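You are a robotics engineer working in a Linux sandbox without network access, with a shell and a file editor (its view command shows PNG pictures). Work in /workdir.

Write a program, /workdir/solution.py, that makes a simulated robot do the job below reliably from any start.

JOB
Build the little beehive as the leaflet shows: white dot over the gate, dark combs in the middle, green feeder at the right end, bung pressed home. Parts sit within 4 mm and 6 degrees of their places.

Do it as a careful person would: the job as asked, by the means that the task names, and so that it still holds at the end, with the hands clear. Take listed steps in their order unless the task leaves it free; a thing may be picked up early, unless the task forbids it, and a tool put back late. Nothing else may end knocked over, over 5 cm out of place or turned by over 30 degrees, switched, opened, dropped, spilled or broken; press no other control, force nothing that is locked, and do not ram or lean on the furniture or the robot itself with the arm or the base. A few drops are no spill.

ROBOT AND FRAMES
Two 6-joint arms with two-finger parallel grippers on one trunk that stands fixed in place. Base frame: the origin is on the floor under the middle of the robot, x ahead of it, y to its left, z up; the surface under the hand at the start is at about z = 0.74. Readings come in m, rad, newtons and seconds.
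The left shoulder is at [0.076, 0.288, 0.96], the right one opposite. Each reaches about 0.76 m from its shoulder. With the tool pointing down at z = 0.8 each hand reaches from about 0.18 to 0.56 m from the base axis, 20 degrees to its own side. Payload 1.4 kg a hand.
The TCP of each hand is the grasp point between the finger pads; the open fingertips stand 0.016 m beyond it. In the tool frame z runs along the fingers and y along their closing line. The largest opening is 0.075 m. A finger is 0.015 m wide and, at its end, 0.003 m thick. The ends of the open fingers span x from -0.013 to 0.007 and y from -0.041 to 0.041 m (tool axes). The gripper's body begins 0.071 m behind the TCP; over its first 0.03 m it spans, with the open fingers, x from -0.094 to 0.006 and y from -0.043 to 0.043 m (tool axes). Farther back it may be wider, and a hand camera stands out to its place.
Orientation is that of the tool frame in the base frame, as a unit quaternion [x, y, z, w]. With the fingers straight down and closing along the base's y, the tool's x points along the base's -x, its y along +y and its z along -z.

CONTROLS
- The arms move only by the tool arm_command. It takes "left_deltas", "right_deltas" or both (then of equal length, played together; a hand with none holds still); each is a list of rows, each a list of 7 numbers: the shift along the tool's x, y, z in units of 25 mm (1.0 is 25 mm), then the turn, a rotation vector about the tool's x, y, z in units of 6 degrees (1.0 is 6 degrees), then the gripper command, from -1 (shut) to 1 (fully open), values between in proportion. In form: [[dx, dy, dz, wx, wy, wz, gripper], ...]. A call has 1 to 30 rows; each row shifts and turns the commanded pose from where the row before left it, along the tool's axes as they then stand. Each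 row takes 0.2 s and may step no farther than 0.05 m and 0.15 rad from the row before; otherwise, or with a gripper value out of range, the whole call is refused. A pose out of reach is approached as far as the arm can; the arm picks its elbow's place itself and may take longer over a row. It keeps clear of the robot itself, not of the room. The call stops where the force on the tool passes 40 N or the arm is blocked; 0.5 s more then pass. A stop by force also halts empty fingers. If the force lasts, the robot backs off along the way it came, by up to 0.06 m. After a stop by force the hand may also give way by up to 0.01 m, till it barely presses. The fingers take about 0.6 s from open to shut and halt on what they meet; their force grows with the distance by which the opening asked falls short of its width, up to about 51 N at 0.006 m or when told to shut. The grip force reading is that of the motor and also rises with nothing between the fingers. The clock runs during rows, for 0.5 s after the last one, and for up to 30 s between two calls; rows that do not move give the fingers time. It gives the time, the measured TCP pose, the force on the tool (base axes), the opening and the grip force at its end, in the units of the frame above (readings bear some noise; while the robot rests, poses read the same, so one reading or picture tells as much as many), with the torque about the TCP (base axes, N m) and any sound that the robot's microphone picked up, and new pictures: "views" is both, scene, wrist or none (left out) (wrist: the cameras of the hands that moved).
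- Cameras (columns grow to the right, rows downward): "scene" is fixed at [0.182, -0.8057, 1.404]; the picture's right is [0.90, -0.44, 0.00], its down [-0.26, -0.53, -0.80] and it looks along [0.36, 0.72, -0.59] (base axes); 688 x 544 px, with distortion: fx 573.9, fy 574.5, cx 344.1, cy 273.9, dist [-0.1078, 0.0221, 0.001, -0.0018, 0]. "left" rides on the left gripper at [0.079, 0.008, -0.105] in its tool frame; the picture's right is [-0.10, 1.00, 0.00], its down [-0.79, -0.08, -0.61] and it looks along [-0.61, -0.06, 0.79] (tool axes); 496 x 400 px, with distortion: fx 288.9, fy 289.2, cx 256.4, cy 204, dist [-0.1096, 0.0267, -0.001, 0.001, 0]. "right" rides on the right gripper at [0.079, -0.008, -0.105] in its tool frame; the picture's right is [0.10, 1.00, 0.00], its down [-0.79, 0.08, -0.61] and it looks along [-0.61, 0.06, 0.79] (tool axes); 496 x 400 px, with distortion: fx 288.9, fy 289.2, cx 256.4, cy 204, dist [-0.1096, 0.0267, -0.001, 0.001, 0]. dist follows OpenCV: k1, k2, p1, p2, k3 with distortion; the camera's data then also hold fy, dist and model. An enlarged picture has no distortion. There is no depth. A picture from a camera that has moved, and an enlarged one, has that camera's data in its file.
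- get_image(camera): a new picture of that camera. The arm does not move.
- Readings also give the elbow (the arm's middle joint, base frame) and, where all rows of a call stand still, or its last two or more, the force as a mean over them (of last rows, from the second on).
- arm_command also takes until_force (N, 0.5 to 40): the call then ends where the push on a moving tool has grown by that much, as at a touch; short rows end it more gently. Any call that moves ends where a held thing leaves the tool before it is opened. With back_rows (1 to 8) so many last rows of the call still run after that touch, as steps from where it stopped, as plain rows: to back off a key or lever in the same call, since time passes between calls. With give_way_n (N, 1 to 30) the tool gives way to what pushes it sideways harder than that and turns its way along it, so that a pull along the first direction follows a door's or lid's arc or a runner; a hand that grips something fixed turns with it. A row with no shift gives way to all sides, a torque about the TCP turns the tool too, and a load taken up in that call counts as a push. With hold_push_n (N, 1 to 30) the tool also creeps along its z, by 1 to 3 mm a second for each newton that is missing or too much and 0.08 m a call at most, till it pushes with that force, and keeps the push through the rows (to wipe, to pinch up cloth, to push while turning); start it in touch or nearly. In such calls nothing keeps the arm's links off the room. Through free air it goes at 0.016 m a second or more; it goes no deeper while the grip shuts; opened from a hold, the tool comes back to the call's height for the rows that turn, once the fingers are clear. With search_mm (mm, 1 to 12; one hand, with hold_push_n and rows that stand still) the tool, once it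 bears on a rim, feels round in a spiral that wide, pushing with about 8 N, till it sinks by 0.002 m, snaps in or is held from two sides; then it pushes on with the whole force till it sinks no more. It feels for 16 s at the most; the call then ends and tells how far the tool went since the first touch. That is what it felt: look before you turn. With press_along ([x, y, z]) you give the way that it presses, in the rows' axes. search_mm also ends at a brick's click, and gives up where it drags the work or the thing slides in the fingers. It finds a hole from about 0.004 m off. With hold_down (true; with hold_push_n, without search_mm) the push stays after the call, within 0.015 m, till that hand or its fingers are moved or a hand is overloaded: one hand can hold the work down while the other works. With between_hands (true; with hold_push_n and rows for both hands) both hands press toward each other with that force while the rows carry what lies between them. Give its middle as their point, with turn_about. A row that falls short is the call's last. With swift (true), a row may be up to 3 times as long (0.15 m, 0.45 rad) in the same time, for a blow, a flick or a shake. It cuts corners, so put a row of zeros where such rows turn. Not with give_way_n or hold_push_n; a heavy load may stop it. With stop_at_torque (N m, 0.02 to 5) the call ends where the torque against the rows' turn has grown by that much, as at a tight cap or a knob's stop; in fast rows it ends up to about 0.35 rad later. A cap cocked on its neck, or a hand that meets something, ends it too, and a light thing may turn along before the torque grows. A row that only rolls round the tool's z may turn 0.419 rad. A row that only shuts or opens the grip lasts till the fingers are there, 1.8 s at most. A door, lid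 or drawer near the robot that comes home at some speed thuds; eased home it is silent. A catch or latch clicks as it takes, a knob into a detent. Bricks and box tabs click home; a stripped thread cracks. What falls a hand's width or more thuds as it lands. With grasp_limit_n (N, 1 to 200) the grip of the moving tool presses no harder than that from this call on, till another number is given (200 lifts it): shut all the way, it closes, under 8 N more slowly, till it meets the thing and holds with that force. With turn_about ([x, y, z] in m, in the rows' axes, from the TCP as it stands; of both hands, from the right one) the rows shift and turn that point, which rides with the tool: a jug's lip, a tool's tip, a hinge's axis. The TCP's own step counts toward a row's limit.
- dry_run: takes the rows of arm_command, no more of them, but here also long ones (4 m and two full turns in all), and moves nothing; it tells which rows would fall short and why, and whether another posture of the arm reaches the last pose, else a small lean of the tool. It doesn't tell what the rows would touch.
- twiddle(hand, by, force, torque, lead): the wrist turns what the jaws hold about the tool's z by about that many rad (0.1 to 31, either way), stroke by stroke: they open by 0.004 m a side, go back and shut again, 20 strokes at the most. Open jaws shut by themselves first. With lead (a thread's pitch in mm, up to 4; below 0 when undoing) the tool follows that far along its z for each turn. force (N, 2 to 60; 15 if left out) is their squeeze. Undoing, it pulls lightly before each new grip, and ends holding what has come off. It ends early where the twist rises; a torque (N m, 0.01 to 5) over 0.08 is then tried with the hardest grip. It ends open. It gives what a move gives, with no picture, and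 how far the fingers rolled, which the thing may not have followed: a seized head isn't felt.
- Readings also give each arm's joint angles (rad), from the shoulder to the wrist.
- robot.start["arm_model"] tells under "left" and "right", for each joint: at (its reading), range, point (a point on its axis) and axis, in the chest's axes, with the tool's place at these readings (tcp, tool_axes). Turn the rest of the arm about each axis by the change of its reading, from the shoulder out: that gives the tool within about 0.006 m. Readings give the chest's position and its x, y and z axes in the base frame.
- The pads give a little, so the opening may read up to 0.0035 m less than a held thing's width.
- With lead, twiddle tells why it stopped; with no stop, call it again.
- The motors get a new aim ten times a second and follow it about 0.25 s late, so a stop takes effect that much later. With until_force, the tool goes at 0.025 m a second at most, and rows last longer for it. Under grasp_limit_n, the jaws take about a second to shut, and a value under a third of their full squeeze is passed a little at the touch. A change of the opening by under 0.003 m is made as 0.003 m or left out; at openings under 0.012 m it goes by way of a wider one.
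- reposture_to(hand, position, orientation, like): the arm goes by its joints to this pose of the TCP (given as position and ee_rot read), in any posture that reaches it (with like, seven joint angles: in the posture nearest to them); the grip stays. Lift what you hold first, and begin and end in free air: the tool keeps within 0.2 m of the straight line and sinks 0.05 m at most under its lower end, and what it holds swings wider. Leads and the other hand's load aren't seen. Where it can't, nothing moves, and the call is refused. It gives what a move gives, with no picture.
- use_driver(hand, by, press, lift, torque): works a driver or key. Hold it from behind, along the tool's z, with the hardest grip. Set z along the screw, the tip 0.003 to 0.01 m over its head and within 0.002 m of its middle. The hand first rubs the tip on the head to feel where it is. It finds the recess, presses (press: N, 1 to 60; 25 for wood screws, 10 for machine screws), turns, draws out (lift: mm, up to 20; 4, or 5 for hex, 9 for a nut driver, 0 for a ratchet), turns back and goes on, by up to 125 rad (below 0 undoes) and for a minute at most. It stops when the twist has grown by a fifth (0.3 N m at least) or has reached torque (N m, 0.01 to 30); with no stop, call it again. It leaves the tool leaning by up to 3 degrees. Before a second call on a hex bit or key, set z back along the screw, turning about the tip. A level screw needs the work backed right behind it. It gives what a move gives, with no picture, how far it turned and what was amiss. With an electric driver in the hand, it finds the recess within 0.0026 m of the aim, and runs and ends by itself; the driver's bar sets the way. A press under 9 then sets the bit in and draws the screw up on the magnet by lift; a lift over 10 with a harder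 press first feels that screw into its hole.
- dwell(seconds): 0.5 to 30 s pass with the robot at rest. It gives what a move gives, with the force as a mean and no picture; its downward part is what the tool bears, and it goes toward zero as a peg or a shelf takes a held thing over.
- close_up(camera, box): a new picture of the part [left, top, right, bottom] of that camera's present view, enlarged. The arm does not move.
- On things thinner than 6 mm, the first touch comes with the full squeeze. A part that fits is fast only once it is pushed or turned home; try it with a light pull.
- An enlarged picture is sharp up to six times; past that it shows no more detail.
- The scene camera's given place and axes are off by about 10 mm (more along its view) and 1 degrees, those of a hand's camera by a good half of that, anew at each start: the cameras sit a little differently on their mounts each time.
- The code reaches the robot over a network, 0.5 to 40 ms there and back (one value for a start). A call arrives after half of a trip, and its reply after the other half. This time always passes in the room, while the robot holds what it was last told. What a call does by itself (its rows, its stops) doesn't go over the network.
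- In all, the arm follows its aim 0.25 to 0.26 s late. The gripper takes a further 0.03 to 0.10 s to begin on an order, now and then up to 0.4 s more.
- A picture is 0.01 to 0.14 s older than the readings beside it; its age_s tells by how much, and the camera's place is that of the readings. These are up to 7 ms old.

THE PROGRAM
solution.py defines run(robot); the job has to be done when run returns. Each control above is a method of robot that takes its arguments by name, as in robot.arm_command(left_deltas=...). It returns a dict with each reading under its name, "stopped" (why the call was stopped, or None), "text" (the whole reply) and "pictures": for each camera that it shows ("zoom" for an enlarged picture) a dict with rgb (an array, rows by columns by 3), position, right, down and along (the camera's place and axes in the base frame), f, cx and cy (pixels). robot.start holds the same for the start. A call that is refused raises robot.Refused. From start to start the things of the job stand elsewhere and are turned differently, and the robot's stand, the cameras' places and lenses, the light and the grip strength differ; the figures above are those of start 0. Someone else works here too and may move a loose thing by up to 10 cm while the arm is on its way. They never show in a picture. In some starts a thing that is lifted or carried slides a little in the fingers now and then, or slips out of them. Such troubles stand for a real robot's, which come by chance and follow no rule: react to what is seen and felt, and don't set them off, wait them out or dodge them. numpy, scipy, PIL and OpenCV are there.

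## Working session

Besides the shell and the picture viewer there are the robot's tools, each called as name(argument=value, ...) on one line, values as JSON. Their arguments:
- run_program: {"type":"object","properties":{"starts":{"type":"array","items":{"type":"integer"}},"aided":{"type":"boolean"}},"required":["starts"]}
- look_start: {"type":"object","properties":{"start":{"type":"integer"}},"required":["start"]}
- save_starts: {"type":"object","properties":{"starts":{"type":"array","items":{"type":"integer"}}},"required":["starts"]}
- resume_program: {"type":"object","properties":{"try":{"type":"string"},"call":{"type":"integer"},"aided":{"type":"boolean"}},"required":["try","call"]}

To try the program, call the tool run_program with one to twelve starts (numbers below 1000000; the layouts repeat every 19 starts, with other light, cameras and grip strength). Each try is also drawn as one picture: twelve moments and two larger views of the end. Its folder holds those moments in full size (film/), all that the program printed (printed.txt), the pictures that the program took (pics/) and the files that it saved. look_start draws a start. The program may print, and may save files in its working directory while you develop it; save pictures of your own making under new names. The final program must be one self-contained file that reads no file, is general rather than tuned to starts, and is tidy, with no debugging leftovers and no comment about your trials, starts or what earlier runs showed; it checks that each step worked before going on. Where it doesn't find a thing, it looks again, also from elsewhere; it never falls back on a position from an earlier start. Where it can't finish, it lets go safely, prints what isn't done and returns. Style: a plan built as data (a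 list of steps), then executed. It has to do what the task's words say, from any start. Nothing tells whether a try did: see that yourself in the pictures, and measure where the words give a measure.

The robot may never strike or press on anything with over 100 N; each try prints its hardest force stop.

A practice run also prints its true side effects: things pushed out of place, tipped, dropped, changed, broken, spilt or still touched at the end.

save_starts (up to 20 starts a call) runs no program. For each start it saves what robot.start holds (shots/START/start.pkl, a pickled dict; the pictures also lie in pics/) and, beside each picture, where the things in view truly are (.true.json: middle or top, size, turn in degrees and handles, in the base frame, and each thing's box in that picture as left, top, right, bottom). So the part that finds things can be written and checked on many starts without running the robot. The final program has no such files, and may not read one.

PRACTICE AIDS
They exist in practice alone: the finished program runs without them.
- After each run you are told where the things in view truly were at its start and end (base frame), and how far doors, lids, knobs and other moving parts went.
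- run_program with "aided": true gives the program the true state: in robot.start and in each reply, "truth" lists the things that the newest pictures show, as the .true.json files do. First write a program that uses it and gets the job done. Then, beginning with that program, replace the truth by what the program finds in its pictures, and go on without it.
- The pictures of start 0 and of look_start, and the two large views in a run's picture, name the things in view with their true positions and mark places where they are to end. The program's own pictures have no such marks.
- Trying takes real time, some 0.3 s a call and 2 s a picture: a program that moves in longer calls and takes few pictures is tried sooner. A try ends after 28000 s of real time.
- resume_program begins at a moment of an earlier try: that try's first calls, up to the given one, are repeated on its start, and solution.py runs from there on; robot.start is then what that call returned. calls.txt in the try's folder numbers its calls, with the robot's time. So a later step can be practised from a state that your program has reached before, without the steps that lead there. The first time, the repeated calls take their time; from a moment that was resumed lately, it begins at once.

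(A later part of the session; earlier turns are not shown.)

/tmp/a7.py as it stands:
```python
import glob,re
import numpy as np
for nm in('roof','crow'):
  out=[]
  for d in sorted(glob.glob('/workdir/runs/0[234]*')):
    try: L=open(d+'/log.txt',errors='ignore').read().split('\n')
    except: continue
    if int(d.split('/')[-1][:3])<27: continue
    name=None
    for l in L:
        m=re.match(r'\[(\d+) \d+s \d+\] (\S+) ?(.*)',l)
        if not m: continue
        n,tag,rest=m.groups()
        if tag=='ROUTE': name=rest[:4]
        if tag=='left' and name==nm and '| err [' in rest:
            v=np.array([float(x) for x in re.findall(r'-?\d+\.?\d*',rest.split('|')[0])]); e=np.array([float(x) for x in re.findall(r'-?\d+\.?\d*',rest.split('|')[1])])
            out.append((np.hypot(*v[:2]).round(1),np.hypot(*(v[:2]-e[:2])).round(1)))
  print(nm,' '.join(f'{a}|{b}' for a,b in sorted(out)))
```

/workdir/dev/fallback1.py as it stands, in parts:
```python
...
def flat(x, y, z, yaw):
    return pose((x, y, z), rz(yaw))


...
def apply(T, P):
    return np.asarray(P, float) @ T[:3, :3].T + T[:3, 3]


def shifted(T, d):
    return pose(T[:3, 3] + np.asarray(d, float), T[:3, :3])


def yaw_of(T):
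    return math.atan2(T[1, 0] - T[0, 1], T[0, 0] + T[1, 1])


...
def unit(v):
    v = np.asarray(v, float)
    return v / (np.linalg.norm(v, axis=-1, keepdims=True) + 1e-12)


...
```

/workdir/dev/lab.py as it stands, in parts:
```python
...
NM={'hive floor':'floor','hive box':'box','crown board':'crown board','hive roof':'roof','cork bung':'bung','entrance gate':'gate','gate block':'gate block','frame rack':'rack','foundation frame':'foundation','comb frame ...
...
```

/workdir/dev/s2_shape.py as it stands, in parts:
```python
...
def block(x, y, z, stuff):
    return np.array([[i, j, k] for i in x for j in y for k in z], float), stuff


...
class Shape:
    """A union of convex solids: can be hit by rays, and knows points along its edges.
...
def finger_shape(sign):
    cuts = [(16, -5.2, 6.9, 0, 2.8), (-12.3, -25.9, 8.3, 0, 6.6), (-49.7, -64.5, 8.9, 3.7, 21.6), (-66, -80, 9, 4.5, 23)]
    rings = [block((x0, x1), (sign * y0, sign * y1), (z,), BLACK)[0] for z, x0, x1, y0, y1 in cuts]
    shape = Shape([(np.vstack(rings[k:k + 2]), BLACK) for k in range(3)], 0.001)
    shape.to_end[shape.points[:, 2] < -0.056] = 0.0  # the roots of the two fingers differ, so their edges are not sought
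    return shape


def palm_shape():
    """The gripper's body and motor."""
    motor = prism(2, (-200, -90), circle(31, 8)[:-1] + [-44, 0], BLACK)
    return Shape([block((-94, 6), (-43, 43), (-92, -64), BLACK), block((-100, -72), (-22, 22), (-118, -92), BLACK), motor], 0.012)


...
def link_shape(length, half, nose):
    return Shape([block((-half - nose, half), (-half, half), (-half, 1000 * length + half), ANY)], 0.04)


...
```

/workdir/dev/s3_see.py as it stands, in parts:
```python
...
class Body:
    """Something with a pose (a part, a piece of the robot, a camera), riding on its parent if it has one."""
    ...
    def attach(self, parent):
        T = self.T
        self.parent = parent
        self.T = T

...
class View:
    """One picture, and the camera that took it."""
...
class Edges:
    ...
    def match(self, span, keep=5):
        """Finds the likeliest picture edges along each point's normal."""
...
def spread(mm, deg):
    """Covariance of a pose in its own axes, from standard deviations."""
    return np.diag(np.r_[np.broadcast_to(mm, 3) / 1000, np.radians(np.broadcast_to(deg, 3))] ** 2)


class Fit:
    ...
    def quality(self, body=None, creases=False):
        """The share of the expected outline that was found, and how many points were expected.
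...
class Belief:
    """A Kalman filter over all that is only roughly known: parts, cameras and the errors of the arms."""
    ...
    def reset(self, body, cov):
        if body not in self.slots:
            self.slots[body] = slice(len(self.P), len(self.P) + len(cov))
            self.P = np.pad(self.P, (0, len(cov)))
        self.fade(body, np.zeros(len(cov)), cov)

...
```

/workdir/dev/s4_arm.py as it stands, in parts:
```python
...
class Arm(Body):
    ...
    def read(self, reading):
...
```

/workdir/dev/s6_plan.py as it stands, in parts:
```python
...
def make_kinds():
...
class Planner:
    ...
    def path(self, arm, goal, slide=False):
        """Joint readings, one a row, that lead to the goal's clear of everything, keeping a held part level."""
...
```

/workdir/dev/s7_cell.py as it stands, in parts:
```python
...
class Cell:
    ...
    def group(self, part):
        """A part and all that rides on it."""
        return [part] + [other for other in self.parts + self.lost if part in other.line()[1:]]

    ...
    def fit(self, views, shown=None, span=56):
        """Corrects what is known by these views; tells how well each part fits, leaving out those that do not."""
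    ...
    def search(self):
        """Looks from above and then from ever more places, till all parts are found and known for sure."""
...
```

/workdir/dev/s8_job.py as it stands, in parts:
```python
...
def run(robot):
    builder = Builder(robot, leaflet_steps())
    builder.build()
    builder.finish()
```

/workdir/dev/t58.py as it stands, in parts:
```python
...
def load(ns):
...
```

```bash
cd /workdir/dev; export OMP_NUM_THREADS=1 OPENBLAS_NUM_THREADS=1; python3 - <<'E'
import pickle,glob,numpy as np
st,log=pickle.load(open('/workdir/runs/042_start2113/log.pkl','rb'))
for t in st['truth']: print({k:v for k,v in t.items() if k!='box'})
print()
for n,k,r in log[::-1]:
    if r.get('truth') and any(t['name']=='hive roof' for t in r['truth']):
        for t in r['truth']: print({k:v for k,v in t.items() if k!='box'})
        break
E
PYTHONPATH=.:$PYTHONPATH python3 /tmp/a8.py; python3 /tmp/a7.py
```

```text
{'name': 'hive floor', 'centre': [0.67, 0.003, 0.758], 'size': [0.262, 0.206, 0.036], 'yaw': 98.0, 'tilt': 0, 'foot_top_z': [0.74, 0.776]}
{'name': 'entrance gate', 'centre': [0.472, 0.191, 0.765], 'size': [0.07, 0.008, 0.038], 'yaw': -118.0, 'tilt': 0, 'foot_top_z': [0.746, 0.784]}
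{'name': 'hive box', 'centre': [0.699, 0.332, 0.795], 'size': [0.236, 0.146, 0.11], 'yaw': 70.0, 'tilt': 0, 'foot_top_z': [0.74, 0.85]}
{'name': 'foundation frame', 'centre': [0.462, -0.134, 0.797], 'size': [0.018, 0.132, 0.097], 'yaw': -93.0, 'tilt': 0, 'foot_top_z': [0.749, 0.846]}
{'name': 'foundation frame', 'centre': [0.456, -0.256, 0.797], 'size': [0.018, 0.132, 0.097], 'yaw': -93.0, 'tilt': 0, 'foot_top_z': [0.749, 0.846]}
{'name': 'comb frame', 'centre': [0.46, -0.175, 0.797], 'size': [0.02, 0.132, 0.097], 'yaw': -93.0, 'tilt': 0, 'foot_top_z': [0.749, 0.846]}
{'name': 'comb frame', 'centre': [0.451, -0.338, 0.797], 'size': [0.02, 0.132, 0.097], 'yaw': -93.0, 'tilt': 0, 'foot_top_z': [0.749, 0.846]}
{'name': 'foundation frame', 'centre': [0.453, -0.297, 0.797], 'size': [0.018, 0.132, 0.097], 'yaw': -93.0, 'tilt': 0, 'foot_top_z': [0.749, 0.846]}
{'name': 'frame feeder', 'centre': [0.458, -0.215, 0.797], 'size': [0.022, 0.132, 0.097], 'yaw': -93.0, 'tilt': 0, 'foot_top_z': [0.749, 0.846]}
{'name': 'crown board', 'centre': [0.471, 0.385, 0.752], 'size': [0.236, 0.146, 0.024], 'yaw': -80.0, 'tilt': 0, 'foot_top_z': [0.74, 0.764]}
{'name': 'hive roof', 'centre': [0.702, -0.339, 0.785], 'size': [0.261, 0.171, 0.09], 'yaw': 90.0, 'tilt': 0, 'foot_top_z': [0.74, 0.83]}
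{'name': 'cork bung', 'centre': [0.437, -0.005, 0.755], 'size': [0.038, 0.038, 0.03], 'yaw': 174.0, 'tilt': 0, 'foot_top_z': [0.74, 0.77]}
{'name': 'gate block', 'centre': [0.472, 0.191, 0.748], 'size': [0.08, 0.044, 0.016], 'yaw': -118.0, 'tilt': 0, 'foot_top_z': [0.74, 0.756]}
{'name': 'frame rack', 'centre': [0.457, -0.236, 0.789], 'size': [0.266, 0.14, 0.098], 'yaw': -93.0, 'tilt': 0, 'foot_top_z': [0.74, 0.838]}

{'name': 'hive floor', 'centre': [0.591, 0.035, 0.758], 'size': [0.262, 0.206, 0.036], 'yaw': 119.0, 'tilt': 0, 'foot_top_z': [0.74, 0.776]}
{'name': 'entrance gate', 'centre': [0.65, 0.068, 0.778], 'size': [0.07, 0.008, 0.038], 'yaw': 119.0, 'tilt': 0, 'foot_top_z': [0.759, 0.797]}
{'name': 'hive box', 'centre': [0.577, 0.027, 0.813], 'size': [0.236, 0.146, 0.11], 'yaw': 119.0, 'tilt': 0, 'foot_top_z': [0.758, 0.868]}
{'name': 'foundation frame', 'centre': [0.553, 0.072, 0.817], 'size': [0.018, 0.132, 0.097], 'yaw': -61.0, 'tilt': 0, 'foot_top_z': [0.769, 0.866]}
{'name': 'foundation frame', 'centre': [0.601, -0.018, 0.817], 'size': [0.018, 0.132, 0.097], 'yaw': -61.0, 'tilt': 0, 'foot_top_z': [0.769, 0.866]}
{'name': 'comb frame', 'centre': [0.568, 0.041, 0.817], 'size': [0.02, 0.132, 0.097], 'yaw': -61.0, 'tilt': 0, 'foot_top_z': [0.769, 0.866]}
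{'name': 'comb frame', 'centre': [0.585, 0.011, 0.817], 'size': [0.02, 0.132, 0.097], 'yaw': -61.0, 'tilt': 0, 'foot_top_z': [0.769, 0.866]}
{'name': 'foundation frame', 'centre': [0.619, -0.047, 0.817], 'size': [0.018, 0.132, 0.097], 'yaw': -61.0, 'tilt': 0, 'foot_top_z': [0.769, 0.866]}
{'name': 'frame feeder', 'centre': [0.536, 0.101, 0.817], 'size': [0.022, 0.132, 0.097], 'yaw': -61.0, 'tilt': 0, 'foot_top_z': [0.769, 0.866]}
{'name': 'crown board', 'centre': [0.577, 0.026, 0.88], 'size': [0.236, 0.146, 0.024], 'yaw': -62.0, 'tilt': 0, 'foot_top_z': [0.868, 0.892]}
{'name': 'hive roof', 'centre': [0.577, 0.025, 0.901], 'size': [0.261, 0.171, 0.09], 'yaw': -62.0, 'tilt': 0, 'foot_top_z': [0.856, 0.946]}
{'name': 'cork bung', 'centre': [0.577, 0.026, 0.893], 'size': [0.038, 0.038, 0.03], 'yaw': 93.0, 'tilt': 0, 'foot_top_z': [0.878, 0.908]}
{'name': 'gate block', 'centre': [0.471, 0.191, 0.748], 'size': [0.08, 0.044, 0.016], 'yaw': -118.0, 'tilt': 0, 'foot_top_z': [0.74, 0.756]}
{'name': 'frame rack', 'centre': [0.458, -0.236, 0.789], 'size': [0.266, 0.14, 0.098], 'yaw': -93.0, 'tilt': 0, 'foot_top_z': [0.74, 0.838]}
_start65 l toward 1.1 side -0.5 up 0.8 estz 0.9 world [-1.  -0.8] el 46 az -115 true off [1.5 1.3]
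_start68 r toward 1.0 side -0.5 up 0.7 estz 0.8 world [-0.8 -0.8] el 35 az -111 true off [-1.  2.]
_start70 r toward 0.7 side -0.3 up 0.3 estz 0.4 world [-0.3  0.7] el 50 az 134 true off [-0.1  1. ]
_start72 r toward 1.0 side -0.8 up 0.5 estz 0.6 world [0.3 1.2] el 46 az 114 true off [0. 0.]
start119 l toward 1.3 side -0.4 up 0.0 estz 0.1 world [-0.8  1.1] el 34 az 141 true off [0. 0.]
start145 l toward 0.5 side -0.4 up 0.3 estz 0.4 world [-0.6  0. ] el 77 az -147 true off [-2. -1.]
_start62 l toward 0.4 side 0.3 up -0.1 estz -0.0 world [-0.5 -0. ] el 32 az 143 true off [-1.5 -1.6]
_start62 l toward 0.6 side 0.4 up 0.2 estz 0.2 world [-0.7 -0. ] el 32 az 143 true off [0.3 1. ]
_start71 r toward 0.0 side -0.7 up 0.3 estz 0.4 world [0.1 0.7] el 65 az 167 true off [0. 0.]
_start75 r toward 1.1 side 0.4 up 0.3 estz 0.4 world [-0.8  0.8] el 42 az 113 true off [ 0.5 -0.9]
tart1005 l toward 2.3 side -0.2 up 0.8 estz 0.8 world [-0.6 -2.3] el 37 az -100 true off [0.7 2.1]
tart1011 l toward 0.2 side 0.2 up 0.4 estz 0.5 world [ 0.1 -0.3] el 49 az -107 true off [-2.2  0.1]
tart1011 l toward 1.0 side 0.3 up 0.6 estz 0.6 world [-0. -1.] el 49 az -107 true off [-0.5 -0.9]
tart1013 l toward 0.2 side -0.2 up 0.7 estz 0.7 world [-0.2  0.3] el 67 az 172 true off [1.2 0.7]
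tart1998 l toward 1.5 side -0.1 up 0.6 estz 0.7 world [-0.5 -1.4] el 46 az -105 true off [-2.1 -0.9]
tart1998 l toward 1.0 side 0.0 up 0.0 estz 0.0 world [-0.2 -1. ] el 46 az -105 true off [ 0.1 -1.4]
tart2000 l toward 1.4 side -0.4 up 0.7 estz 0.8 world [-0.5  1.3] el 46 az 128 true off [0.2 1. ]
tart2001 l toward 0.7 side -1.1 up 0.4 estz 0.5 world [0.4 1.2] el 41 az 127 true off [1.2 0.7]
tart2002 l toward 0.8 side 0.3 up 0.4 estz 0.4 world [-0.6 -0.6] el 67 az -157 true off [0.2 1. ]
tart2003 l toward 2.2 side -0.2 up 1.2 estz 1.2 world [-0.4  2.2] el 48 az 106 true off [ 2.8 -0. ]
tart2109 r toward 1.3 side -0.3 up 0.9 estz 0.9 world [-0.7 -1.1] el 32 az -111 true off [-0.2  2. ]
tart2110 r toward -0.7 side 0.1 up 0.6 estz 0.6 world [ 0.6 -0.5] el 72 az 149 true off [0.3 2.2]
tart2110 l toward -0.3 side -0.4 up 0.9 estz 1.0 world [0.5 0.2] el 72 az 149 true off [-0.6 -1.3]
tart2111 l toward -1.2 side 0.3 up -0.1 estz -0.0 world [ 0.7 -1. ] el 74 az 137 true off [-0.7 -1.2]
tart2112 l toward 2.5 side 0.6 up 1.4 estz 1.5 world [-0.7 -2.5] el 54 az -118 true off [0.9 2.1]
tart2114 l toward 1.6 side -0.1 up 1.2 estz 1.3 world [-0.8 -1.4] el 47 az -113 true off [0.3 1. ]
tart2111 r toward 0.5 side 0.7 up 0.1 estz 0.1 world [-0.8 -0.2] el 75 az 143 true off [-0.2  2. ]
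tart2113 l toward 0.3 side 0.2 up 0.3 estz 0.3 world [ 0.1 -0.3] el 52 az -112 true off [-1.7  1. ]
tart2115 l toward 1.8 side -0.5 up 0.3 estz 0.3 world [-1.6 -0.9] el 55 az -135 true off [1.7 2.6]
tart2115 l toward 1.6 side -0.7 up 0.5 estz 0.5 world [-1.6 -0.6] el 55 az -135 true off [1.5 1.7]
tart2117 l toward 2.3 side -0.2 up 1.2 estz 1.3 world [-1.5 -1.8] el 52 az -126 true off [2.1 2.1]
tart2117 l toward 2.0 side 0.2 up 0.8 estz 0.9 world [-1.  -1.7] el 52 az -126 true off [-0.7  2.1]
tart2122 r toward 1.0 side -0.6 up 0.4 estz 0.5 world [-0.1  1.2] el 51 az 128 true off [0. 0.]
tart2125 r toward 2.0 side -0.2 up 0.4 estz 0.5 world [-1.4 -1.4] el 51 az -130 true off [-1.7  1.5]
[ 1.  -0.1  0.5  0.6 -0.5 -0.3] [0.8 0.4 0.4 0.4 0.6 1.1]
roof 0.4|0.4 0.4|1.1 0.4|2.0 0.4|2.0 0.6|1.0 0.8|1.1 0.9|1.5 1.0|1.6 1.0|2.2 1.0|2.2 1.1|0.4 1.1|1.4 1.1|1.5 1.1|2.2 1.2|0.2 1.2|0.7 1.2|2.6 1.3|1.0 1.3|1.9 1.3|2.5 1.5|2.3 1.6|1.0 1.6|1.1 1.6|2.0 1.7|2.1 1.7|3.9 1.9|3.7 2.0|3.2 2.1|1.1 2.2|2.4 2.2|3.6 2.3|2.6 2.3|2.9 2.4|2.1 2.6|2.1 2.6|2.6 2.6|2.9 2.8|2.3
crow 0.0|0.9 0.1|0.4 0.1|1.3 0.2|1.3 0.3|0.3 0.3|0.8 0.4|0.8 0.4|0.8 0.4|0.9 0.4|1.1 0.4|1.9 0.5|0.6 0.6|0.9 0.6|1.1 0.7|0.8 0.7|1.5 0.8|0.5 0.8|0.8 0.9|1.2 0.9|1.2 0.9|1.5 1.0|0.2 1.0|1.6 1.0|2.2 1.1|0.7 1.3|0.7 1.4|1.8 1.5|2.0 1.6|1.3 1.7|1.8 2.0|1.9 2.1|1.1 2.4|2.8 2.6|2.3
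```

```bash
cd /workdir/dev; tail -n 25 /workdir/runs/042_start2117/log.txt | cut -c1-220; cat dv.py | head -60
```

```text
[537 1090s 1244]   o238 rac:0.2/32/0.3 BAD rack
[537 1090s 1244]   o240  
[543 1115s 1257]   o242  
[545 1128s 1263] ROUTE roof (633,-10,856,135) l70[30  0]>(631,-9,857,135) 4.3
[549 1140s 1270]   o244  
[551 1145s 1272] at grasp [ 0.7 -0.7  0.8 -0.1 -0.8  0.5]
[552 1146s 1273] gap 0.0218
[555 1150s 1278]   o246 roo:0.8/318/0.6 roof[-2.2  0.2  3.6 -0.4  0.6 -0.2] 
[555 1150s 1278] best of roof [8.] 360 [-0.  0.  0. -0. -0. -0.]
[555 1150s 1278] best of roof [8.] 359 [-0.1  0.3  0.3  0.   0.1 -0. ]
[558 1154s 1285]   o248 roo:0.8/265/0.6 
[558 1154s 1285] best of roof [8.] 297 [-0.  0.  0. -0. -0. -0.]
[558 1154s 1285] best of roof [8.] 302 [-0.2  0.2  0.2  0.   0.  -0.1]
[561 1158s 1289]   o250 roo:0.9/285/0.9 
[564 1164s 1293] aimed [0.9] [-2.  -0.6  8.7 -0.4  0.1  0.3] | err [ 0.8 -3.2 -0.4] t0
[565 1166s 1295] dipped [ 0.1  0.9 -9.3  0.3 -1.4  0.2] | err [ 0.6 -3.4 -1.4] t1
[567 1166s 1296]   o252 roo:0.9/294/0.9 
[571 1173s 1303] aimed [0.7] [-1.4 -1.1  8.8  0.1  0.4  0.1] | err [-0.   0.5  0.8] t0
[573 1173s 1304]   o254 roo:1.0/297/0.9 
[574 1176s 1306] aimed [0.8] [-0.4  0.2  7.2 -0.2 -0.1 -0.2] | err [ 0.1 -1.8  0.1] t0
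[575 1177s 1308] dipped [-0.2 -0.3 -0.3 -0.1 -0.6 -0.2] | err [ 0.2 -1.2 -1.4] t0
[580 1182s 1313]   o256  roof[ 2.2  1.8 -0.5 -0.1 -0.1 -0.1] 
[580 1182s 1313] left [ 0.4  0.1  0.9 -0.2  0.  -0.4] | err [ 0.5 -1.9  0.8] t0
[582 1195s 1319] END []
[582 1195s 1319] robot calls took 1096
# offline helpers
from s4_arm import *
import pickle, json, sys, time
from sheet import sheet
np.set_printoptions(precision=2,suppress=True,linewidth=170)
SH={'hive floor':floor_shape(),'hive box':box_shape(),'crown board':crown_shape(),'hive roof':roof_shape(),'cork bung':bung_shape(),'entrance gate':gate_shape(),'gate block':holder_shape(),'frame rack':rack_shape(),
 'foundation frame':frame_shape(PINE,1),'comb frame':frame_shape(DARK,9),'frame feeder':feeder_shape()}
def truebodies(truth):
    return [Body(t['name'],SH[t['name']],flat(*t['centre'][:2],t['foot_top_z'][0],math.radians(t['yaw']))) for t in truth if t['name'] in SH]
def overlay(v,E,k=2,sig=1.5,rad=11):
    im=cv2.resize(v.rgb,None,fx=k,fy=k,interpolation=cv2.INTER_CUBIC)
    for e in E:
        if e.view is not v: continue
        uv=v.project(apply(e.body.T,e.points))[0]
        w=e.pull(sig)[1] if hasattr(e,'score') else np.ones(e.count)
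        for (u,vv),ww in zip(uv,w): cv2.circle(im,(int(((u+.5)*k-.5)*8),int(((vv+.5)*k-.5)*8)),rad,(0,220,0) if ww>.5 else (255,0,255),-1,cv2.LINE_AA,3)
    return im
def wire(v,bodies,k=2,im=None,col=(255,0,255),allb=None):
    if im is None: im=cv2.resize(v.rgb,None,fx=k,fy=k,interpolation=cv2.INTER_CUBIC)
    for b in bodies:
        uv,z=v.project(apply(b.T,b.shape.verts))
        for i,j in b.shape.edges[:,:2]:
            if min(z[i],z[j])>.02: cv2.line(im,tuple((((uv[i]+.5)*k-.5)*8).astype(int)),tuple((((uv[j]+.5)*k-.5)*8).astype(int)),col,1,cv2.LINE_AA,3)
    return im
def load(run): return [l for l in pickle.load(open(f'/workdir/runs/{run}/log.pkl','rb')) if l['kind']=='pic']
def start(s):
    st=pickle.load(open(f'/workdir/shots/{s}/start.pkl','rb')); d={}
    for c in ['scene','left','right']:
        for t in json.load(open(f'/workdir/shots/{s}/pics/000_{c}.true.json'))['things']: d[t['name'],tuple(t['centre'])]=t
    return st,list(d.values())
class FakeRobot:
    def __init__(s,st): s.start=st
def calibrated(s):
    st,T=start(s); B=Belief(); cam=Body('scene',None,camera_pose(st['pictures']['scene'])); B.reset(cam,spread((10,10,18),1.2))
    arms=[Arm(h,FakeRobot(st),B,None) for h in SIDE]; v=View(st['pictures']['scene'],cam); parts=truebodies(T)
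    table=Body('table',Shape([block((250,1100),(-700,800),(700,740),TABLE)],.05),np.eye(4))
    rob=[b for a in arms for b in [a]+a.fingers+a.limbs]
    F=B.fit([v],parts,parts+[table]+rob); B.absorb(F)
    return st,v,parts,arms,F
```

```bash
cd /workdir/runs/042_start2117; python3 -c "
import cv2,numpy as np
a=cv2.imread('o256.jpg');b=cv2.imread('o257.jpg');print(a.shape,b.shape)
h=max(a.shape[0],b.shape[0]); im=np.zeros((h,a.shape[1]+b.shape[1],3),'uint8'); im[:a.shape[0],:a.shape[1]]=a; im[:b.shape[0],a.shape[1]:]=b
cv2.imwrite('/tmp/s.png',cv2.resize(im,None,fx=.8,fy=.8,interpolation=cv2.INTER_AREA))"
```

```text
(800, 992, 3) (1082, 1376, 3)
```

View /tmp/s.png

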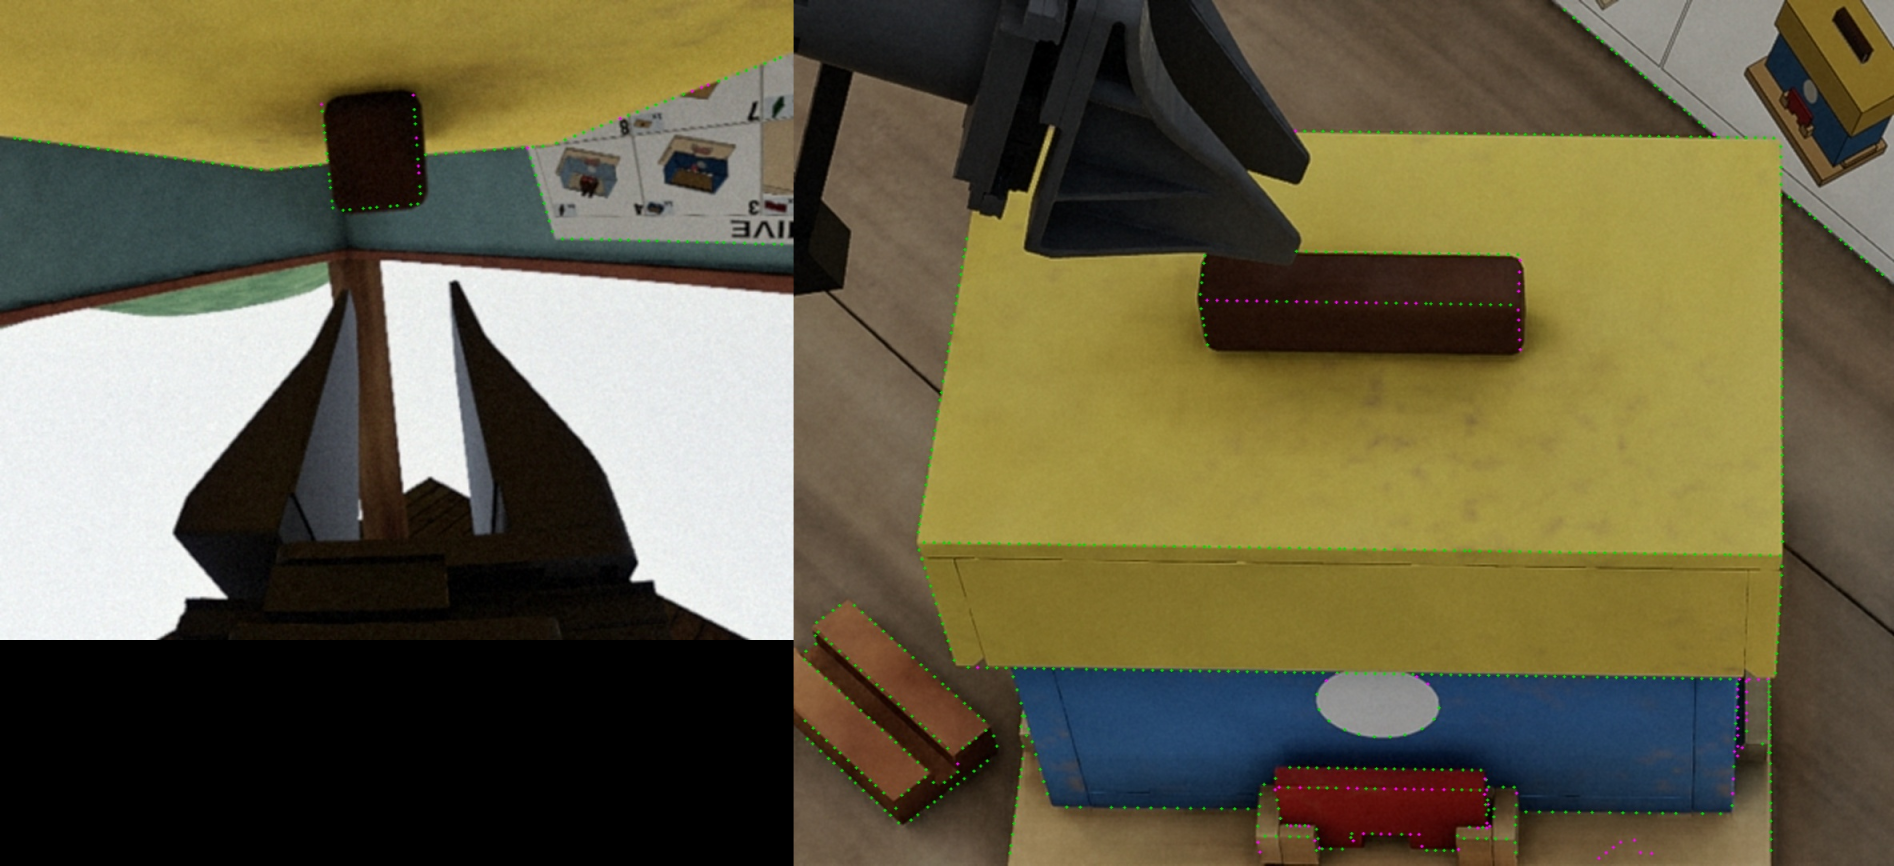

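```bash
cd /workdir/dev; cat > /tmp/a9.py <<'E'
from lab import *
import glob,re,sys
K=make_kinds()
def cases(nm,full):
  for d in sorted(glob.glob('/workdir/runs/0[34]*')):
    try: L=open(d+'/log.txt',errors='ignore').read().split('\n'); st,log=pickle.load(open(d+'/log.pkl','rb')); snaps=pickle.load(open(d+'/snaps.pkl','rb'))
    except: continue
    if 'pictures' not in st or 'scene' not in st['pictures']: continue
    name=None;o=None
    for l in L:
        m=re.match(r'\[(\d+) \d+s \d+\] +(\S+) ?(.*)',l)
        if not m: continue
        n,tag,rest=m.groups()
        if tag=='ROUTE': name=rest[:4]
        if re.match(r'o\d+',tag): o=int(tag[1:])
        if tag=='left' and name==nm and '| err [' in rest and int(n)<=len(log):
            tr={t['name']:t for t in log[int(n)-1][2]['truth']}
            if 'hive box' not in tr or full not in tr: continue
            b=tr['hive box']; r=tr[full]
            off=(np.array(r['centre'])-b['centre'])@rz(math.radians(b['yaw']))
            s=[x for x in snaps if x[0]==o+1][0]
            yield d,s,off,cv2.imread(f'{d}/r{o+1:03d}.jpg')[...,::-1]
def trial(C,name,shape,z,play):
    out=[]
    for d,s,off,rgb in C:
        _,camT,_,f,c,dist,bodies=s
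        cam=Body('scene',None,camT); v=View(dict(rgb=rgb,f=f[0],fy=f[1],cx=c[0],cy=c[1],dist=dist),cam)
        B={}; rest=[]; k=0
        for n,T in bodies:
            if n in K: p=Body(n,K[n].shape,T); B[n]=p; rest.append(p)
            elif n in('left','right'): rest.append(Body(n,PALM,T))
            elif n=='finger': rest.append(Body(n,FING[k%2],T)); k+=1
        part,box=B[name],B['box']; part.shape=shape; part.attach(box); box.attach(B['floor'])
        part.local=flat(*part.local[:2,3],z,yaw_of(part.local))
        for p in rest:
            if p.name in('gate',): p.attach(B['floor'])
            if p.name in('comb','foundation','feeder','bung') or (p.name=='crown board' and name=='roof'): p.attach(box)
        bel=Belief(); bel.reset(part,play); bel.reset(B['floor'],spread((1,1,.15),(.03,.03,.3))); bel.reset(box,spread((.3,.3,.1),(.03,.03,.1))); bel.reset(cam,spread(.4,.03))
        F=bel.fit([v],[part,box,B['floor'],B['gate']],rest,14)
        e=box.T[:3,:3]@(part.local[:3,3]-np.r_[off[:2],z]); u=unit((camT[:3,3]-box.T[:3,3])*(1,1,0))
        out.append((e@u,e@np.cross(UP,u),e[2]))
    out=np.array(out)*1e3
    return out
PALM=palm_shape(); FING=[finger_shape(-1),finger_shape(1)]
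np.set_printoptions(precision=2)
def roof(a=130.3,b=85.3,lo=.2,top=64.8,h=89.7): return Shape([block((-a, a), (-b, b), (lo, top), YELLOW), block((-48.7, 48.7), (-10.2, 10.2), (64, h), DARK)])
if __name__=='__main__':
  C=list(cases('roof','hive roof')); print(len(C))
  old,new=spread((2.5, 2.5, 0.7), (0.4, 0.4, 1.5)),spread((2.5,2.5,.15),(.08,.08,1.5))
  for tag,sh,z,pl in [('old',roof(),.098,old),('pin',roof(),.098,new),('pin-.3',roof(),.0977,new),('pin big',roof(130.5,85.5,0,65,90),.098,new),('old big',roof(130.5,85.5,0,65,90),.098,old)]:
    o=trial(C,'roof',sh,z,pl); print(tag,o.mean(0),o.std(0),'max',np.hypot(o[:,0],o[:,1]).max())
  C=list(cases('crow','crown board')); print(len(C))
  for tag,z,pl in [('old',.110,old),('pin',.110,new)]:
    o=trial(C,'crown board',K['crown board'].shape,z,pl); print(tag,o.mean(0),o.std(0),'max',np.hypot(o[:,0],o[:,1]).max())
E
export OMP_NUM_THREADS=1 OPENBLAS_NUM_THREADS=1; PYTHONPATH=.:$PYTHONPATH python3 /tmp/a9.py
```

```text
30
old [0.64 0.01 0.13] [0.89 0.5  0.11] max 2.753025385636713
pin [0.55 0.03 0.01] [0.94 0.55 0.01] max 3.4624903064484993
pin-.3 [0.31 0.03 0.02] [0.9  0.55 0.01] max 3.551326964405208
pin big [ 0.49  0.03 -0.01] [0.94 0.54 0.01] max 3.4541247914134448
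old big [ 0.37  0.01 -0.15] [0.87 0.48 0.13] max 2.7070704884004924
29
old [ 0.4  -0.07  0.19] [0.55 0.4  0.11] max 1.6119472555841232
pin [ 0.21 -0.07  0.01] [0.55 0.41 0.01] max 1.2144714191389188
```

```bash
cd /workdir/dev; cat > /tmp/a10.py <<'E'
import sys; sys.path.insert(0,'/tmp')
from a9 import *
C=list(cases('roof','hive roof'))
old,new=spread((2.5, 2.5, 0.7), (0.4, 0.4, 1.5)),spread((2.5,2.5,.15),(.08,.08,1.5))
a=trial(C,'roof',roof(),.098,old); b=trial(C,'roof',roof(),.098,new)
for (d,s,off,rgb),x,y in zip(C,a,b):
    T=dict(s[6]); e=s[1][:3,3]-T['box'][:3,3]; 
    print(d[-13:],s[0],x,y,'el %.0f d %.2f'%(math.degrees(math.asin(unit(e)[2])),np.linalg.norm(e)),'side az %.0f'%math.degrees(math.atan2(*(e@T['box'][:3,:3])[1::-1])),'floor z %.1f'%(T['floor'][2,3]*1e3), 'box on floor',(inv(T['floor'])@T['box'])[:3,3]*1e3)
E
export OMP_NUM_THREADS=1 OPENBLAS_NUM_THREADS=1; PYTHONPATH=.:$PYTHONPATH python3 /tmp/a10.py
```

```text
/030_start119 184 [ 1.28 -0.3   0.07] [ 1.15 -0.3   0.  ] el 35 d 2.45 side az -144 floor z 740.4 box on floor [-0.02 17.2  17.52]
/030_start145 180 [ 0.44 -0.71  0.21] [ 0.32 -0.68  0.01] el 78 d 1.23 side az 87 floor z 739.6 box on floor [ 0.41 16.21 17.79]
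s/030_start62 167 [0.4  0.41 0.09] [0.16 0.47 0.  ] el 33 d 1.98 side az -143 floor z 740.5 box on floor [ 0.35 16.86 17.31]
s/030_start62 179 [0.21 0.46 0.15] [-0.17  0.48  0.01] el 33 d 1.98 side az -143 floor z 740.0 box on floor [ 0.34 16.88 17.31]
s/030_start71 156 [-0.33 -0.23  0.11] [-0.45 -0.27  0.01] el 66 d 1.18 side az -101 floor z 739.9 box on floor [-0.52 16.73 17.55]
s/030_start75 185 [0.8  0.48 0.04] [ 0.8   0.33 -0.  ] el 44 d 1.15 side az -37 floor z 740.1 box on floor [ 0.05 16.46 17.56]
032_start1005 183 [ 1.66 -0.13  0.3 ] [ 1.35 -0.13  0.02] el 39 d 1.10 side az -55 floor z 740.4 box on floor [ 0.56 17.05 17.71]
032_start1011 178 [-0.19  0.49  0.05] [-0.16  0.52  0.01] el 51 d 1.14 side az 135 floor z 740.9 box on floor [ 0.16 17.45 17.31]
032_start1011 192 [0.47 0.6  0.14] [0.39 0.63 0.01] el 51 d 1.14 side az 135 floor z 740.6 box on floor [ 0.17 17.44 17.3 ]
032_start1013 207 [ 0.11 -0.35  0.12] [ 0.11 -0.23  0.  ] el 68 d 1.57 side az -112 floor z 740.3 box on floor [-0.53 17.53 17.77]
033_start1998 166 [0.93 0.02 0.21] [ 0.91 -0.02  0.02] el 47 d 1.47 side az 124 floor z 740.4 box on floor [-0.5  17.72 17.37]
033_start1998 178 [1.17 0.13 0.17] [1.22 0.12 0.02] el 47 d 1.47 side az 124 floor z 740.7 box on floor [-0.49 17.72 17.36]
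033_start2000 178 [ 0.89 -0.04  0.17] [0.78 0.07 0.01] el 48 d 1.96 side az -156 floor z 740.4 box on floor [ 0.18 16.72 17.62]
033_start2001 180 [ 0.13 -0.38  0.06] [ 0.7  -0.46  0.  ] el 43 d 1.18 side az -156 floor z 740.5 box on floor [-0.17 17.34 17.66]
033_start2002 224 [ 0.42 -0.11  0.08] [ 0.37 -0.09  0.  ] el 68 d 1.55 side az -79 floor z 739.9 box on floor [-0.77 17.43 17.85]
033_start2003 188 [1.41 0.03 0.21] [1.22 0.03 0.01] el 50 d 1.18 side az 151 floor z 741.2 box on floor [ 0.17 17.14 17.01]
039_start2109 166 [1.1  0.12 0.19] [0.74 0.15 0.01] el 34 d 1.45 side az -14 floor z 740.5 box on floor [ 0.07 17.26 17.36]
039_start2110 162 [-0.94  0.32  0.05] [-1.03  0.23 -0.  ] el 73 d 1.18 side az 167 floor z 740.0 box on floor [ 0.44 17.36 17.99]
039_start2110 174 [-0.52 -0.29  0.09] [-0.63 -0.3   0.  ] el 73 d 1.18 side az 167 floor z 739.9 box on floor [ 0.44 17.35 17.99]
039_start2111 314 [-2.18  1.69 -0.2 ] [-2.69  2.18  0.07] el 75 d 1.20 side az -21 floor z 740.7 box on floor [-0.71 18.22 19.31]
039_start2112 180 [ 1.4  -0.2   0.36] [ 1.31 -0.15  0.03] el 56 d 1.14 side az -77 floor z 739.9 box on floor [-0.59 17.28 17.62]
039_start2114 169 [ 0.6  -0.05  0.08] [0.56 0.04 0.01] el 49 d 1.26 side az -38 floor z 740.3 box on floor [-0.22 17.5  17.63]
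042_start2111 220 [0.57 0.64 0.02] [ 0.49  0.5  -0.  ] el 75 d 1.20 side az -120 floor z 741.1 box on floor [ 0.13 16.89 17.52]
042_start2113 177 [0.08 0.46 0.1 ] [0.12 0.42 0.01] el 53 d 1.16 side az 128 floor z 740.5 box on floor [-0.58 16.79 17.39]
042_start2115 177 [ 1.78 -0.49  0.15] [ 1.88 -0.54  0.02] el 56 d 1.51 side az -62 floor z 740.4 box on floor [-0.32 16.87 17.77]
042_start2115 193 [ 1.54 -0.64  0.21] [ 1.58 -0.67  0.02] el 56 d 1.51 side az -62 floor z 740.3 box on floor [-0.33 16.84 17.75]
042_start2117 237 [ 1.73 -0.39  0.35] [ 1.56 -0.4   0.03] el 54 d 1.16 side az -82 floor z 741.0 box on floor [-0.71 17.67 17.48]
042_start2117 257 [1.75 0.02 0.27] [ 1.69 -0.06  0.03] el 54 d 1.16 side az -82 floor z 741.4 box on floor [-0.68 17.67 17.47]
042_start2122 157 [ 0.6  -0.49  0.12] [ 0.59 -0.48  0.01] el 53 d 1.59 side az -128 floor z 739.9 box on floor [-0.4  16.49 17.87]
042_start2125 208 [ 1.85 -0.66  0.07] [ 1.79 -0.65  0.01] el 53 d 1.24 side az -18 floor z 740.9 box on floor [-0.04 17.33 17.6 ]
```

```bash
cd /workdir/dev; cat > /tmp/a11.py <<'E'
from lab import *
import glob,re
from collections import Counter
K=make_kinds()
tot=Counter()
for d in sorted(glob.glob('/workdir/runs/0[34]*')):
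    try: L=open(d+'/log.txt',errors='ignore').read().split('\n'); st,log=pickle.load(open(d+'/log.pkl','rb')); snaps={s[0]:s for s in pickle.load(open(d+'/snaps.pkl','rb'))}
    except: continue
    if 'pictures' not in st or 'scene' not in st['pictures'] or not st.get('truth'): continue
    on=False; out=[]; truth={}; seen=0; nf=0
    for l in L:
        m=re.match(r'\[(\d+) \d+s \d+\] +(\S+) ?(.*)',l)
        if not m: continue
        n,tag,rest=m.groups(); n=int(n)
        while seen<min(n,len(log)):
            for t in log[seen][2].get('truth') or []: truth[NM.get(t['name'])]=t
            seen+=1
        if tag=='ROUTE': on=True
        if on and re.match(r'o\d+',tag):
            nf+=1
            if 'BAD' not in rest: continue
            T=dict(snaps[int(tag[1:])][6])
            for name in ('floor','box','crown board','roof','rack','gate block','leaflet','bung'):
                if re.search(r'\b'+name+(r'\b'),rest.split('BAD')[1]) and name in T and name in truth:
                    e=np.linalg.norm(apply(T[name],K[name].shape.centre)-truth[name]['centre'])*1e3
                    r=re.findall(name[:3]+r':(\S+)',rest)
                    out.append(f"{tag}:{name[:4]}{'^' if T[name][2,3]>.745 else ''}({r[-1] if r else ''};{e:.0f})"); tot[name,e>8]+=1
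    print(d[-13:],nf,' '.join(out[:14]),len(out))
print(tot)
E
export OMP_NUM_THREADS=1 OPENBLAS_NUM_THREADS=1; PYTHONPATH=.:$PYTHONPATH python3 /tmp/a11.py
```

```text
/030_start119 84 o57:roof(0.1/15/0.3;2) o71:roof(0.2/17/0.3;2) o79:roof(0.2/18/0.4;2) o93:roof(0.3/24/0.4;2) o97:roof(0.2/17/0.3;2) o115:roof(0.1/16/0.3;2) 6
/030_start145 82 o169:crow^(;1) 1
s/030_start62 79  0
s/030_start71 70  0
s/030_start72 29  0
s/030_start75 85 o138:crow(0.2/161/0.2;92) o142:crow(0.3/158/0.2;88) 2
032_start1004 85  0
032_start1005 84 o146:leaf(0.3/96/0.2;6) o150:leaf(0.3/107/0.3;6) o162:leaf(0.3/55/0.3;6) o166:leaf(0.3/55/0.3;6) o170:leaf(0.2/69/0.3;6) o174:leaf(0.2/62/0.3;6) o178:leaf(0.2/52/0.3;6) 7
032_start1011 88  0
032_start1013 93 o172:rack(0.0/64/0.1;11) o176:rack(0.0/41/0.1;11) o180:rack(0.0/42/0.1;11) o184:rack(0.0/79/0.1;11) o188:rack(0.2/33/0.2;11) o192:rack(0.2/31/0.2;11) o196:rack(0.2/27/0.3;11) o200:rack(0.3/27/0.3;11) o204:rack(0.3/33/0.3;11) 9
033_start1998 81  0
033_start2000 81  0
033_start2001 83 o151:roof(0.1/273/0.1;71) 1
033_start2002 104 o211:box^(0.2/62/0.1;1) 1
033_start2003 87  0
033_start2011 105 o75:box^(0.3/16/0.4;3) o107:box^(0.3/29/0.4;3) o129:box^(0.3/43/0.4;3) o169:box^(0.3/30/0.3;3) o214:roof(0.2/256/0.1;35) o220:roof(0.3/225/0.1;32) 6
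039_start2109 75  0
039_start2110 79  0
039_start2111 150 o266:box^(0.0/26/0.1;5) o270:box^(0.3/67/0.2;2) o274:box^(0.3/65/0.2;4) o291:bung^(0.3/22/0.4;5) o295:bung^(0.3/20/0.4;5) o299:bung^(0.3/22/0.4;5) 6
039_start2112 82 o19:floo(0.2/178/0.2;67) o23:floo(0.3/193/0.2;55) 2
039_start2113 3  0
039_start2114 77  0
042_start2111 103 o20:floo(0.2/247/0.2;58) o24:floo(0.4/293/0.2;44) o171:crow^(0.3/53/0.2;10) o177:floo(0.3/67/0.3;10) o177:box^(0.2/50/0.3;11) o191:roof^(0.3/214/0.0;9) o193:crow^(0.0/51/0.1;2) 7
042_start2113 81 o130:crow^(0.3/223/0.2;9) 1
042_start2115 90  0
042_start2117 120 o26:roof(0.3/14/0.3;55) o48:roof(0.0/21/0.2;55) o52:roof(0.0/19/0.2;55) o58:roof(0.1/58/0.2;55) o62:roof(0.0/75/0.1;55) o74:floo(0.1/16/0.3;1) o74:roof(0.0/66/0.1;54) o78:roof(0.0/88/0.1;54) o90:roof(0.0/78/0.1;54) o94:roof(0.0/79/0.1;54) o108:roof(0.0/86/0.1;54) o112:roof(0.0/88/0.1;54) o128:roof(0.0/54/0.1;54) o132:roof(0.0/60/0.1;54) 27
042_start2122 71  0
042_start2125 96 o53:leaf(0.3/21/0.4;8) 1
Counter({('roof', np.True_): 21, ('rack', np.True_): 17, ('leaflet', np.False_): 8, ('box', np.False_): 8, ('roof', np.False_): 6, ('floor', np.True_): 5, ('crown board', np.True_): 4, ('bung', np.False_): 3, ('crown board', np.False_): 2, ('box', np.True_): 1, ('floor', np.False_): 1, ('rack', np.False_): 1})
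```

```bash
cd /workdir/dev; cat > /tmp/a12.py <<'E'
from lab import *
import glob,re,sys
K=make_kinds(); PALM=palm_shape(); FING=[finger_shape(-1),finger_shape(1)]; LIM=[link_shape(*s) for s in LIMBS]
rng=np.random.default_rng(0); good=[]; moved=[]
table=Body('room',Shape([block((250, 1150), (-650, 800), (600, 1000 * TABLE_Z), TABLE)],.5),np.eye(4))
for d in sorted(glob.glob('/workdir/runs/0[34]*'))[int(sys.argv[1])::2]:
    try: L=open(d+'/log.txt',errors='ignore').read().split('\n'); st,log=pickle.load(open(d+'/log.pkl','rb')); snaps=pickle.load(open(d+'/snaps.pkl','rb'))
    except: continue
    if 'pictures' not in st or 'scene' not in st['pictures'] or not st.get('truth'): continue
    at={int(m.group(2)):int(m.group(1)) for l in L if (m:=re.match(r'\[(\d+) \d+s \d+\] +o(\d+)',l))}
    S=[s for s in snaps if s[2]=='scene' and s[0]-1 in at]
    for s in S[1::6]:
        o,camT,_,f,c,dist,bodies=s; truth={}
        for e in log[:at[o-1]]:
            for t in e[2].get('truth') or []: truth[NM.get(t['name'])]=t
        cam=Body('scene',None,camT); v=View(dict(rgb=cv2.imread(f'{d}/r{o:03d}.jpg')[...,::-1],f=f[0],fy=f[1],cx=c[0],cy=c[1],dist=dist),cam)
        rest=[table]; k=j=0; roots=[]
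        for n,T in bodies:
            if n in K:
                p=Body(n,K[n].shape,T); rest.append(p)
                if abs(T[2,3]-.74)<.003 and n!='leaflet' and n in truth: roots.append(p)
            elif n in('left','right'): rest.append(Body(n,PALM,T))
            elif n=='finger': rest.append(Body(n,FING[k%2],T)); k+=1
            elif n=='limb': rest.append(Body(n,LIM[j%len(LIM)],T)); j+=1
        for p in roots:
            e=np.linalg.norm(apply(p.T,p.shape.centre)-truth[p.name]['centre'])*1e3
            if e>6: continue
            T=p.local
            for shift in (0,1):
                a=rng.uniform(0,6.3); p.local=shifted(T,shift*rng.uniform(.03,.09)*np.array([math.cos(a),math.sin(a),0]))
                F=Fit([v],[p],rest,[p],spread((1,1,.3),(.05,.05,.5))).run(14); q=F.quality(p); qc=F.quality(p,True)
                if q[1]>=14: (moved if shift else good).append((d[-9:],o,p.name,round(q[0],2),q[1],round(q[2],2),round(qc[0],2)))
            p.local=T
pickle.dump((good,moved),open(f'/tmp/a12_{sys.argv[1]}.pkl','wb'))
E
export OMP_NUM_THREADS=1 OPENBLAS_NUM_THREADS=1; (PYTHONPATH=.:$PYTHONPATH python3 /tmp/a12.py 0 & PYTHONPATH=.:$PYTHONPATH python3 /tmp/a12.py 1; wait); python3 - <<'E'
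import pickle,numpy as np
g,m=[sum(x,[]) for x in zip(*[pickle.load(open(f'/tmp/a12_{k}.pkl','rb')) for k in (0,1)])]
print(len(g),len(m))
for t in (.15,.2,.25,.3,.35,.4): print(t,np.mean([x[5]<t for x in g]),np.mean([x[5]<t for x in m if x[4]>40]))
for x in sorted(g,key=lambda x:x[5])[:14]: print(*x)
print()
for x in sorted([x for x in m if x[4]>60],key=lambda x:-x[5])[:10]: print(*x)
E
```

```text
1042 933
0.15 0.0 0.4398563734290844
0.2 0.0 0.6409335727109515
0.25 0.0009596928982725527 0.7863554757630161
0.3 0.003838771593090211 0.8671454219030521
0.35 0.0067178502879078695 0.9371633752244165
0.4 0.011516314779270634 0.9730700179533214
_start145 50 crown board 0.4 50 0.23 0.64
_start119 58 roof 0.07 15 0.27 0.05
_start145 62 crown board 0.44 50 0.28 0.67
start2117 75 floor 0.14 16 0.29 0.11
_start145 38 crown board 0.4 47 0.3 0.66
_start119 118 roof 0.14 16 0.31 0.1
_start145 74 crown board 0.5 50 0.32 0.7
_start119 82 roof 0.23 18 0.37 0.17
_start119 130 roof 0.23 18 0.37 0.17
start2011 40 gate 0.15 18 0.37 0.07
_start119 106 roof 0.26 19 0.39 0.2
start2117 195 rack 0.34 49 0.39 0.56
start2111 218 floor 0.47 71 0.4 0.78
_start119 94 roof 0.31 24 0.41 0.25

0_start71 112 floor 0.51 66 0.53 0.37
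start1011 50 floor 0.46 86 0.47 0.44
start1011 98 floor 0.78 93 0.47 0.67
start1011 62 floor 0.38 66 0.43 0.33
start2109 10 floor 0.59 76 0.41 0.5
start1005 61 floor 0.54 63 0.4 0.31
start2122 73 floor 0.4 67 0.39 0.23
start2112 11 rack 0.35 80 0.38 0.3
start1011 134 floor 0.39 78 0.37 0.32
start1011 170 floor 0.74 75 0.37 0.61
```

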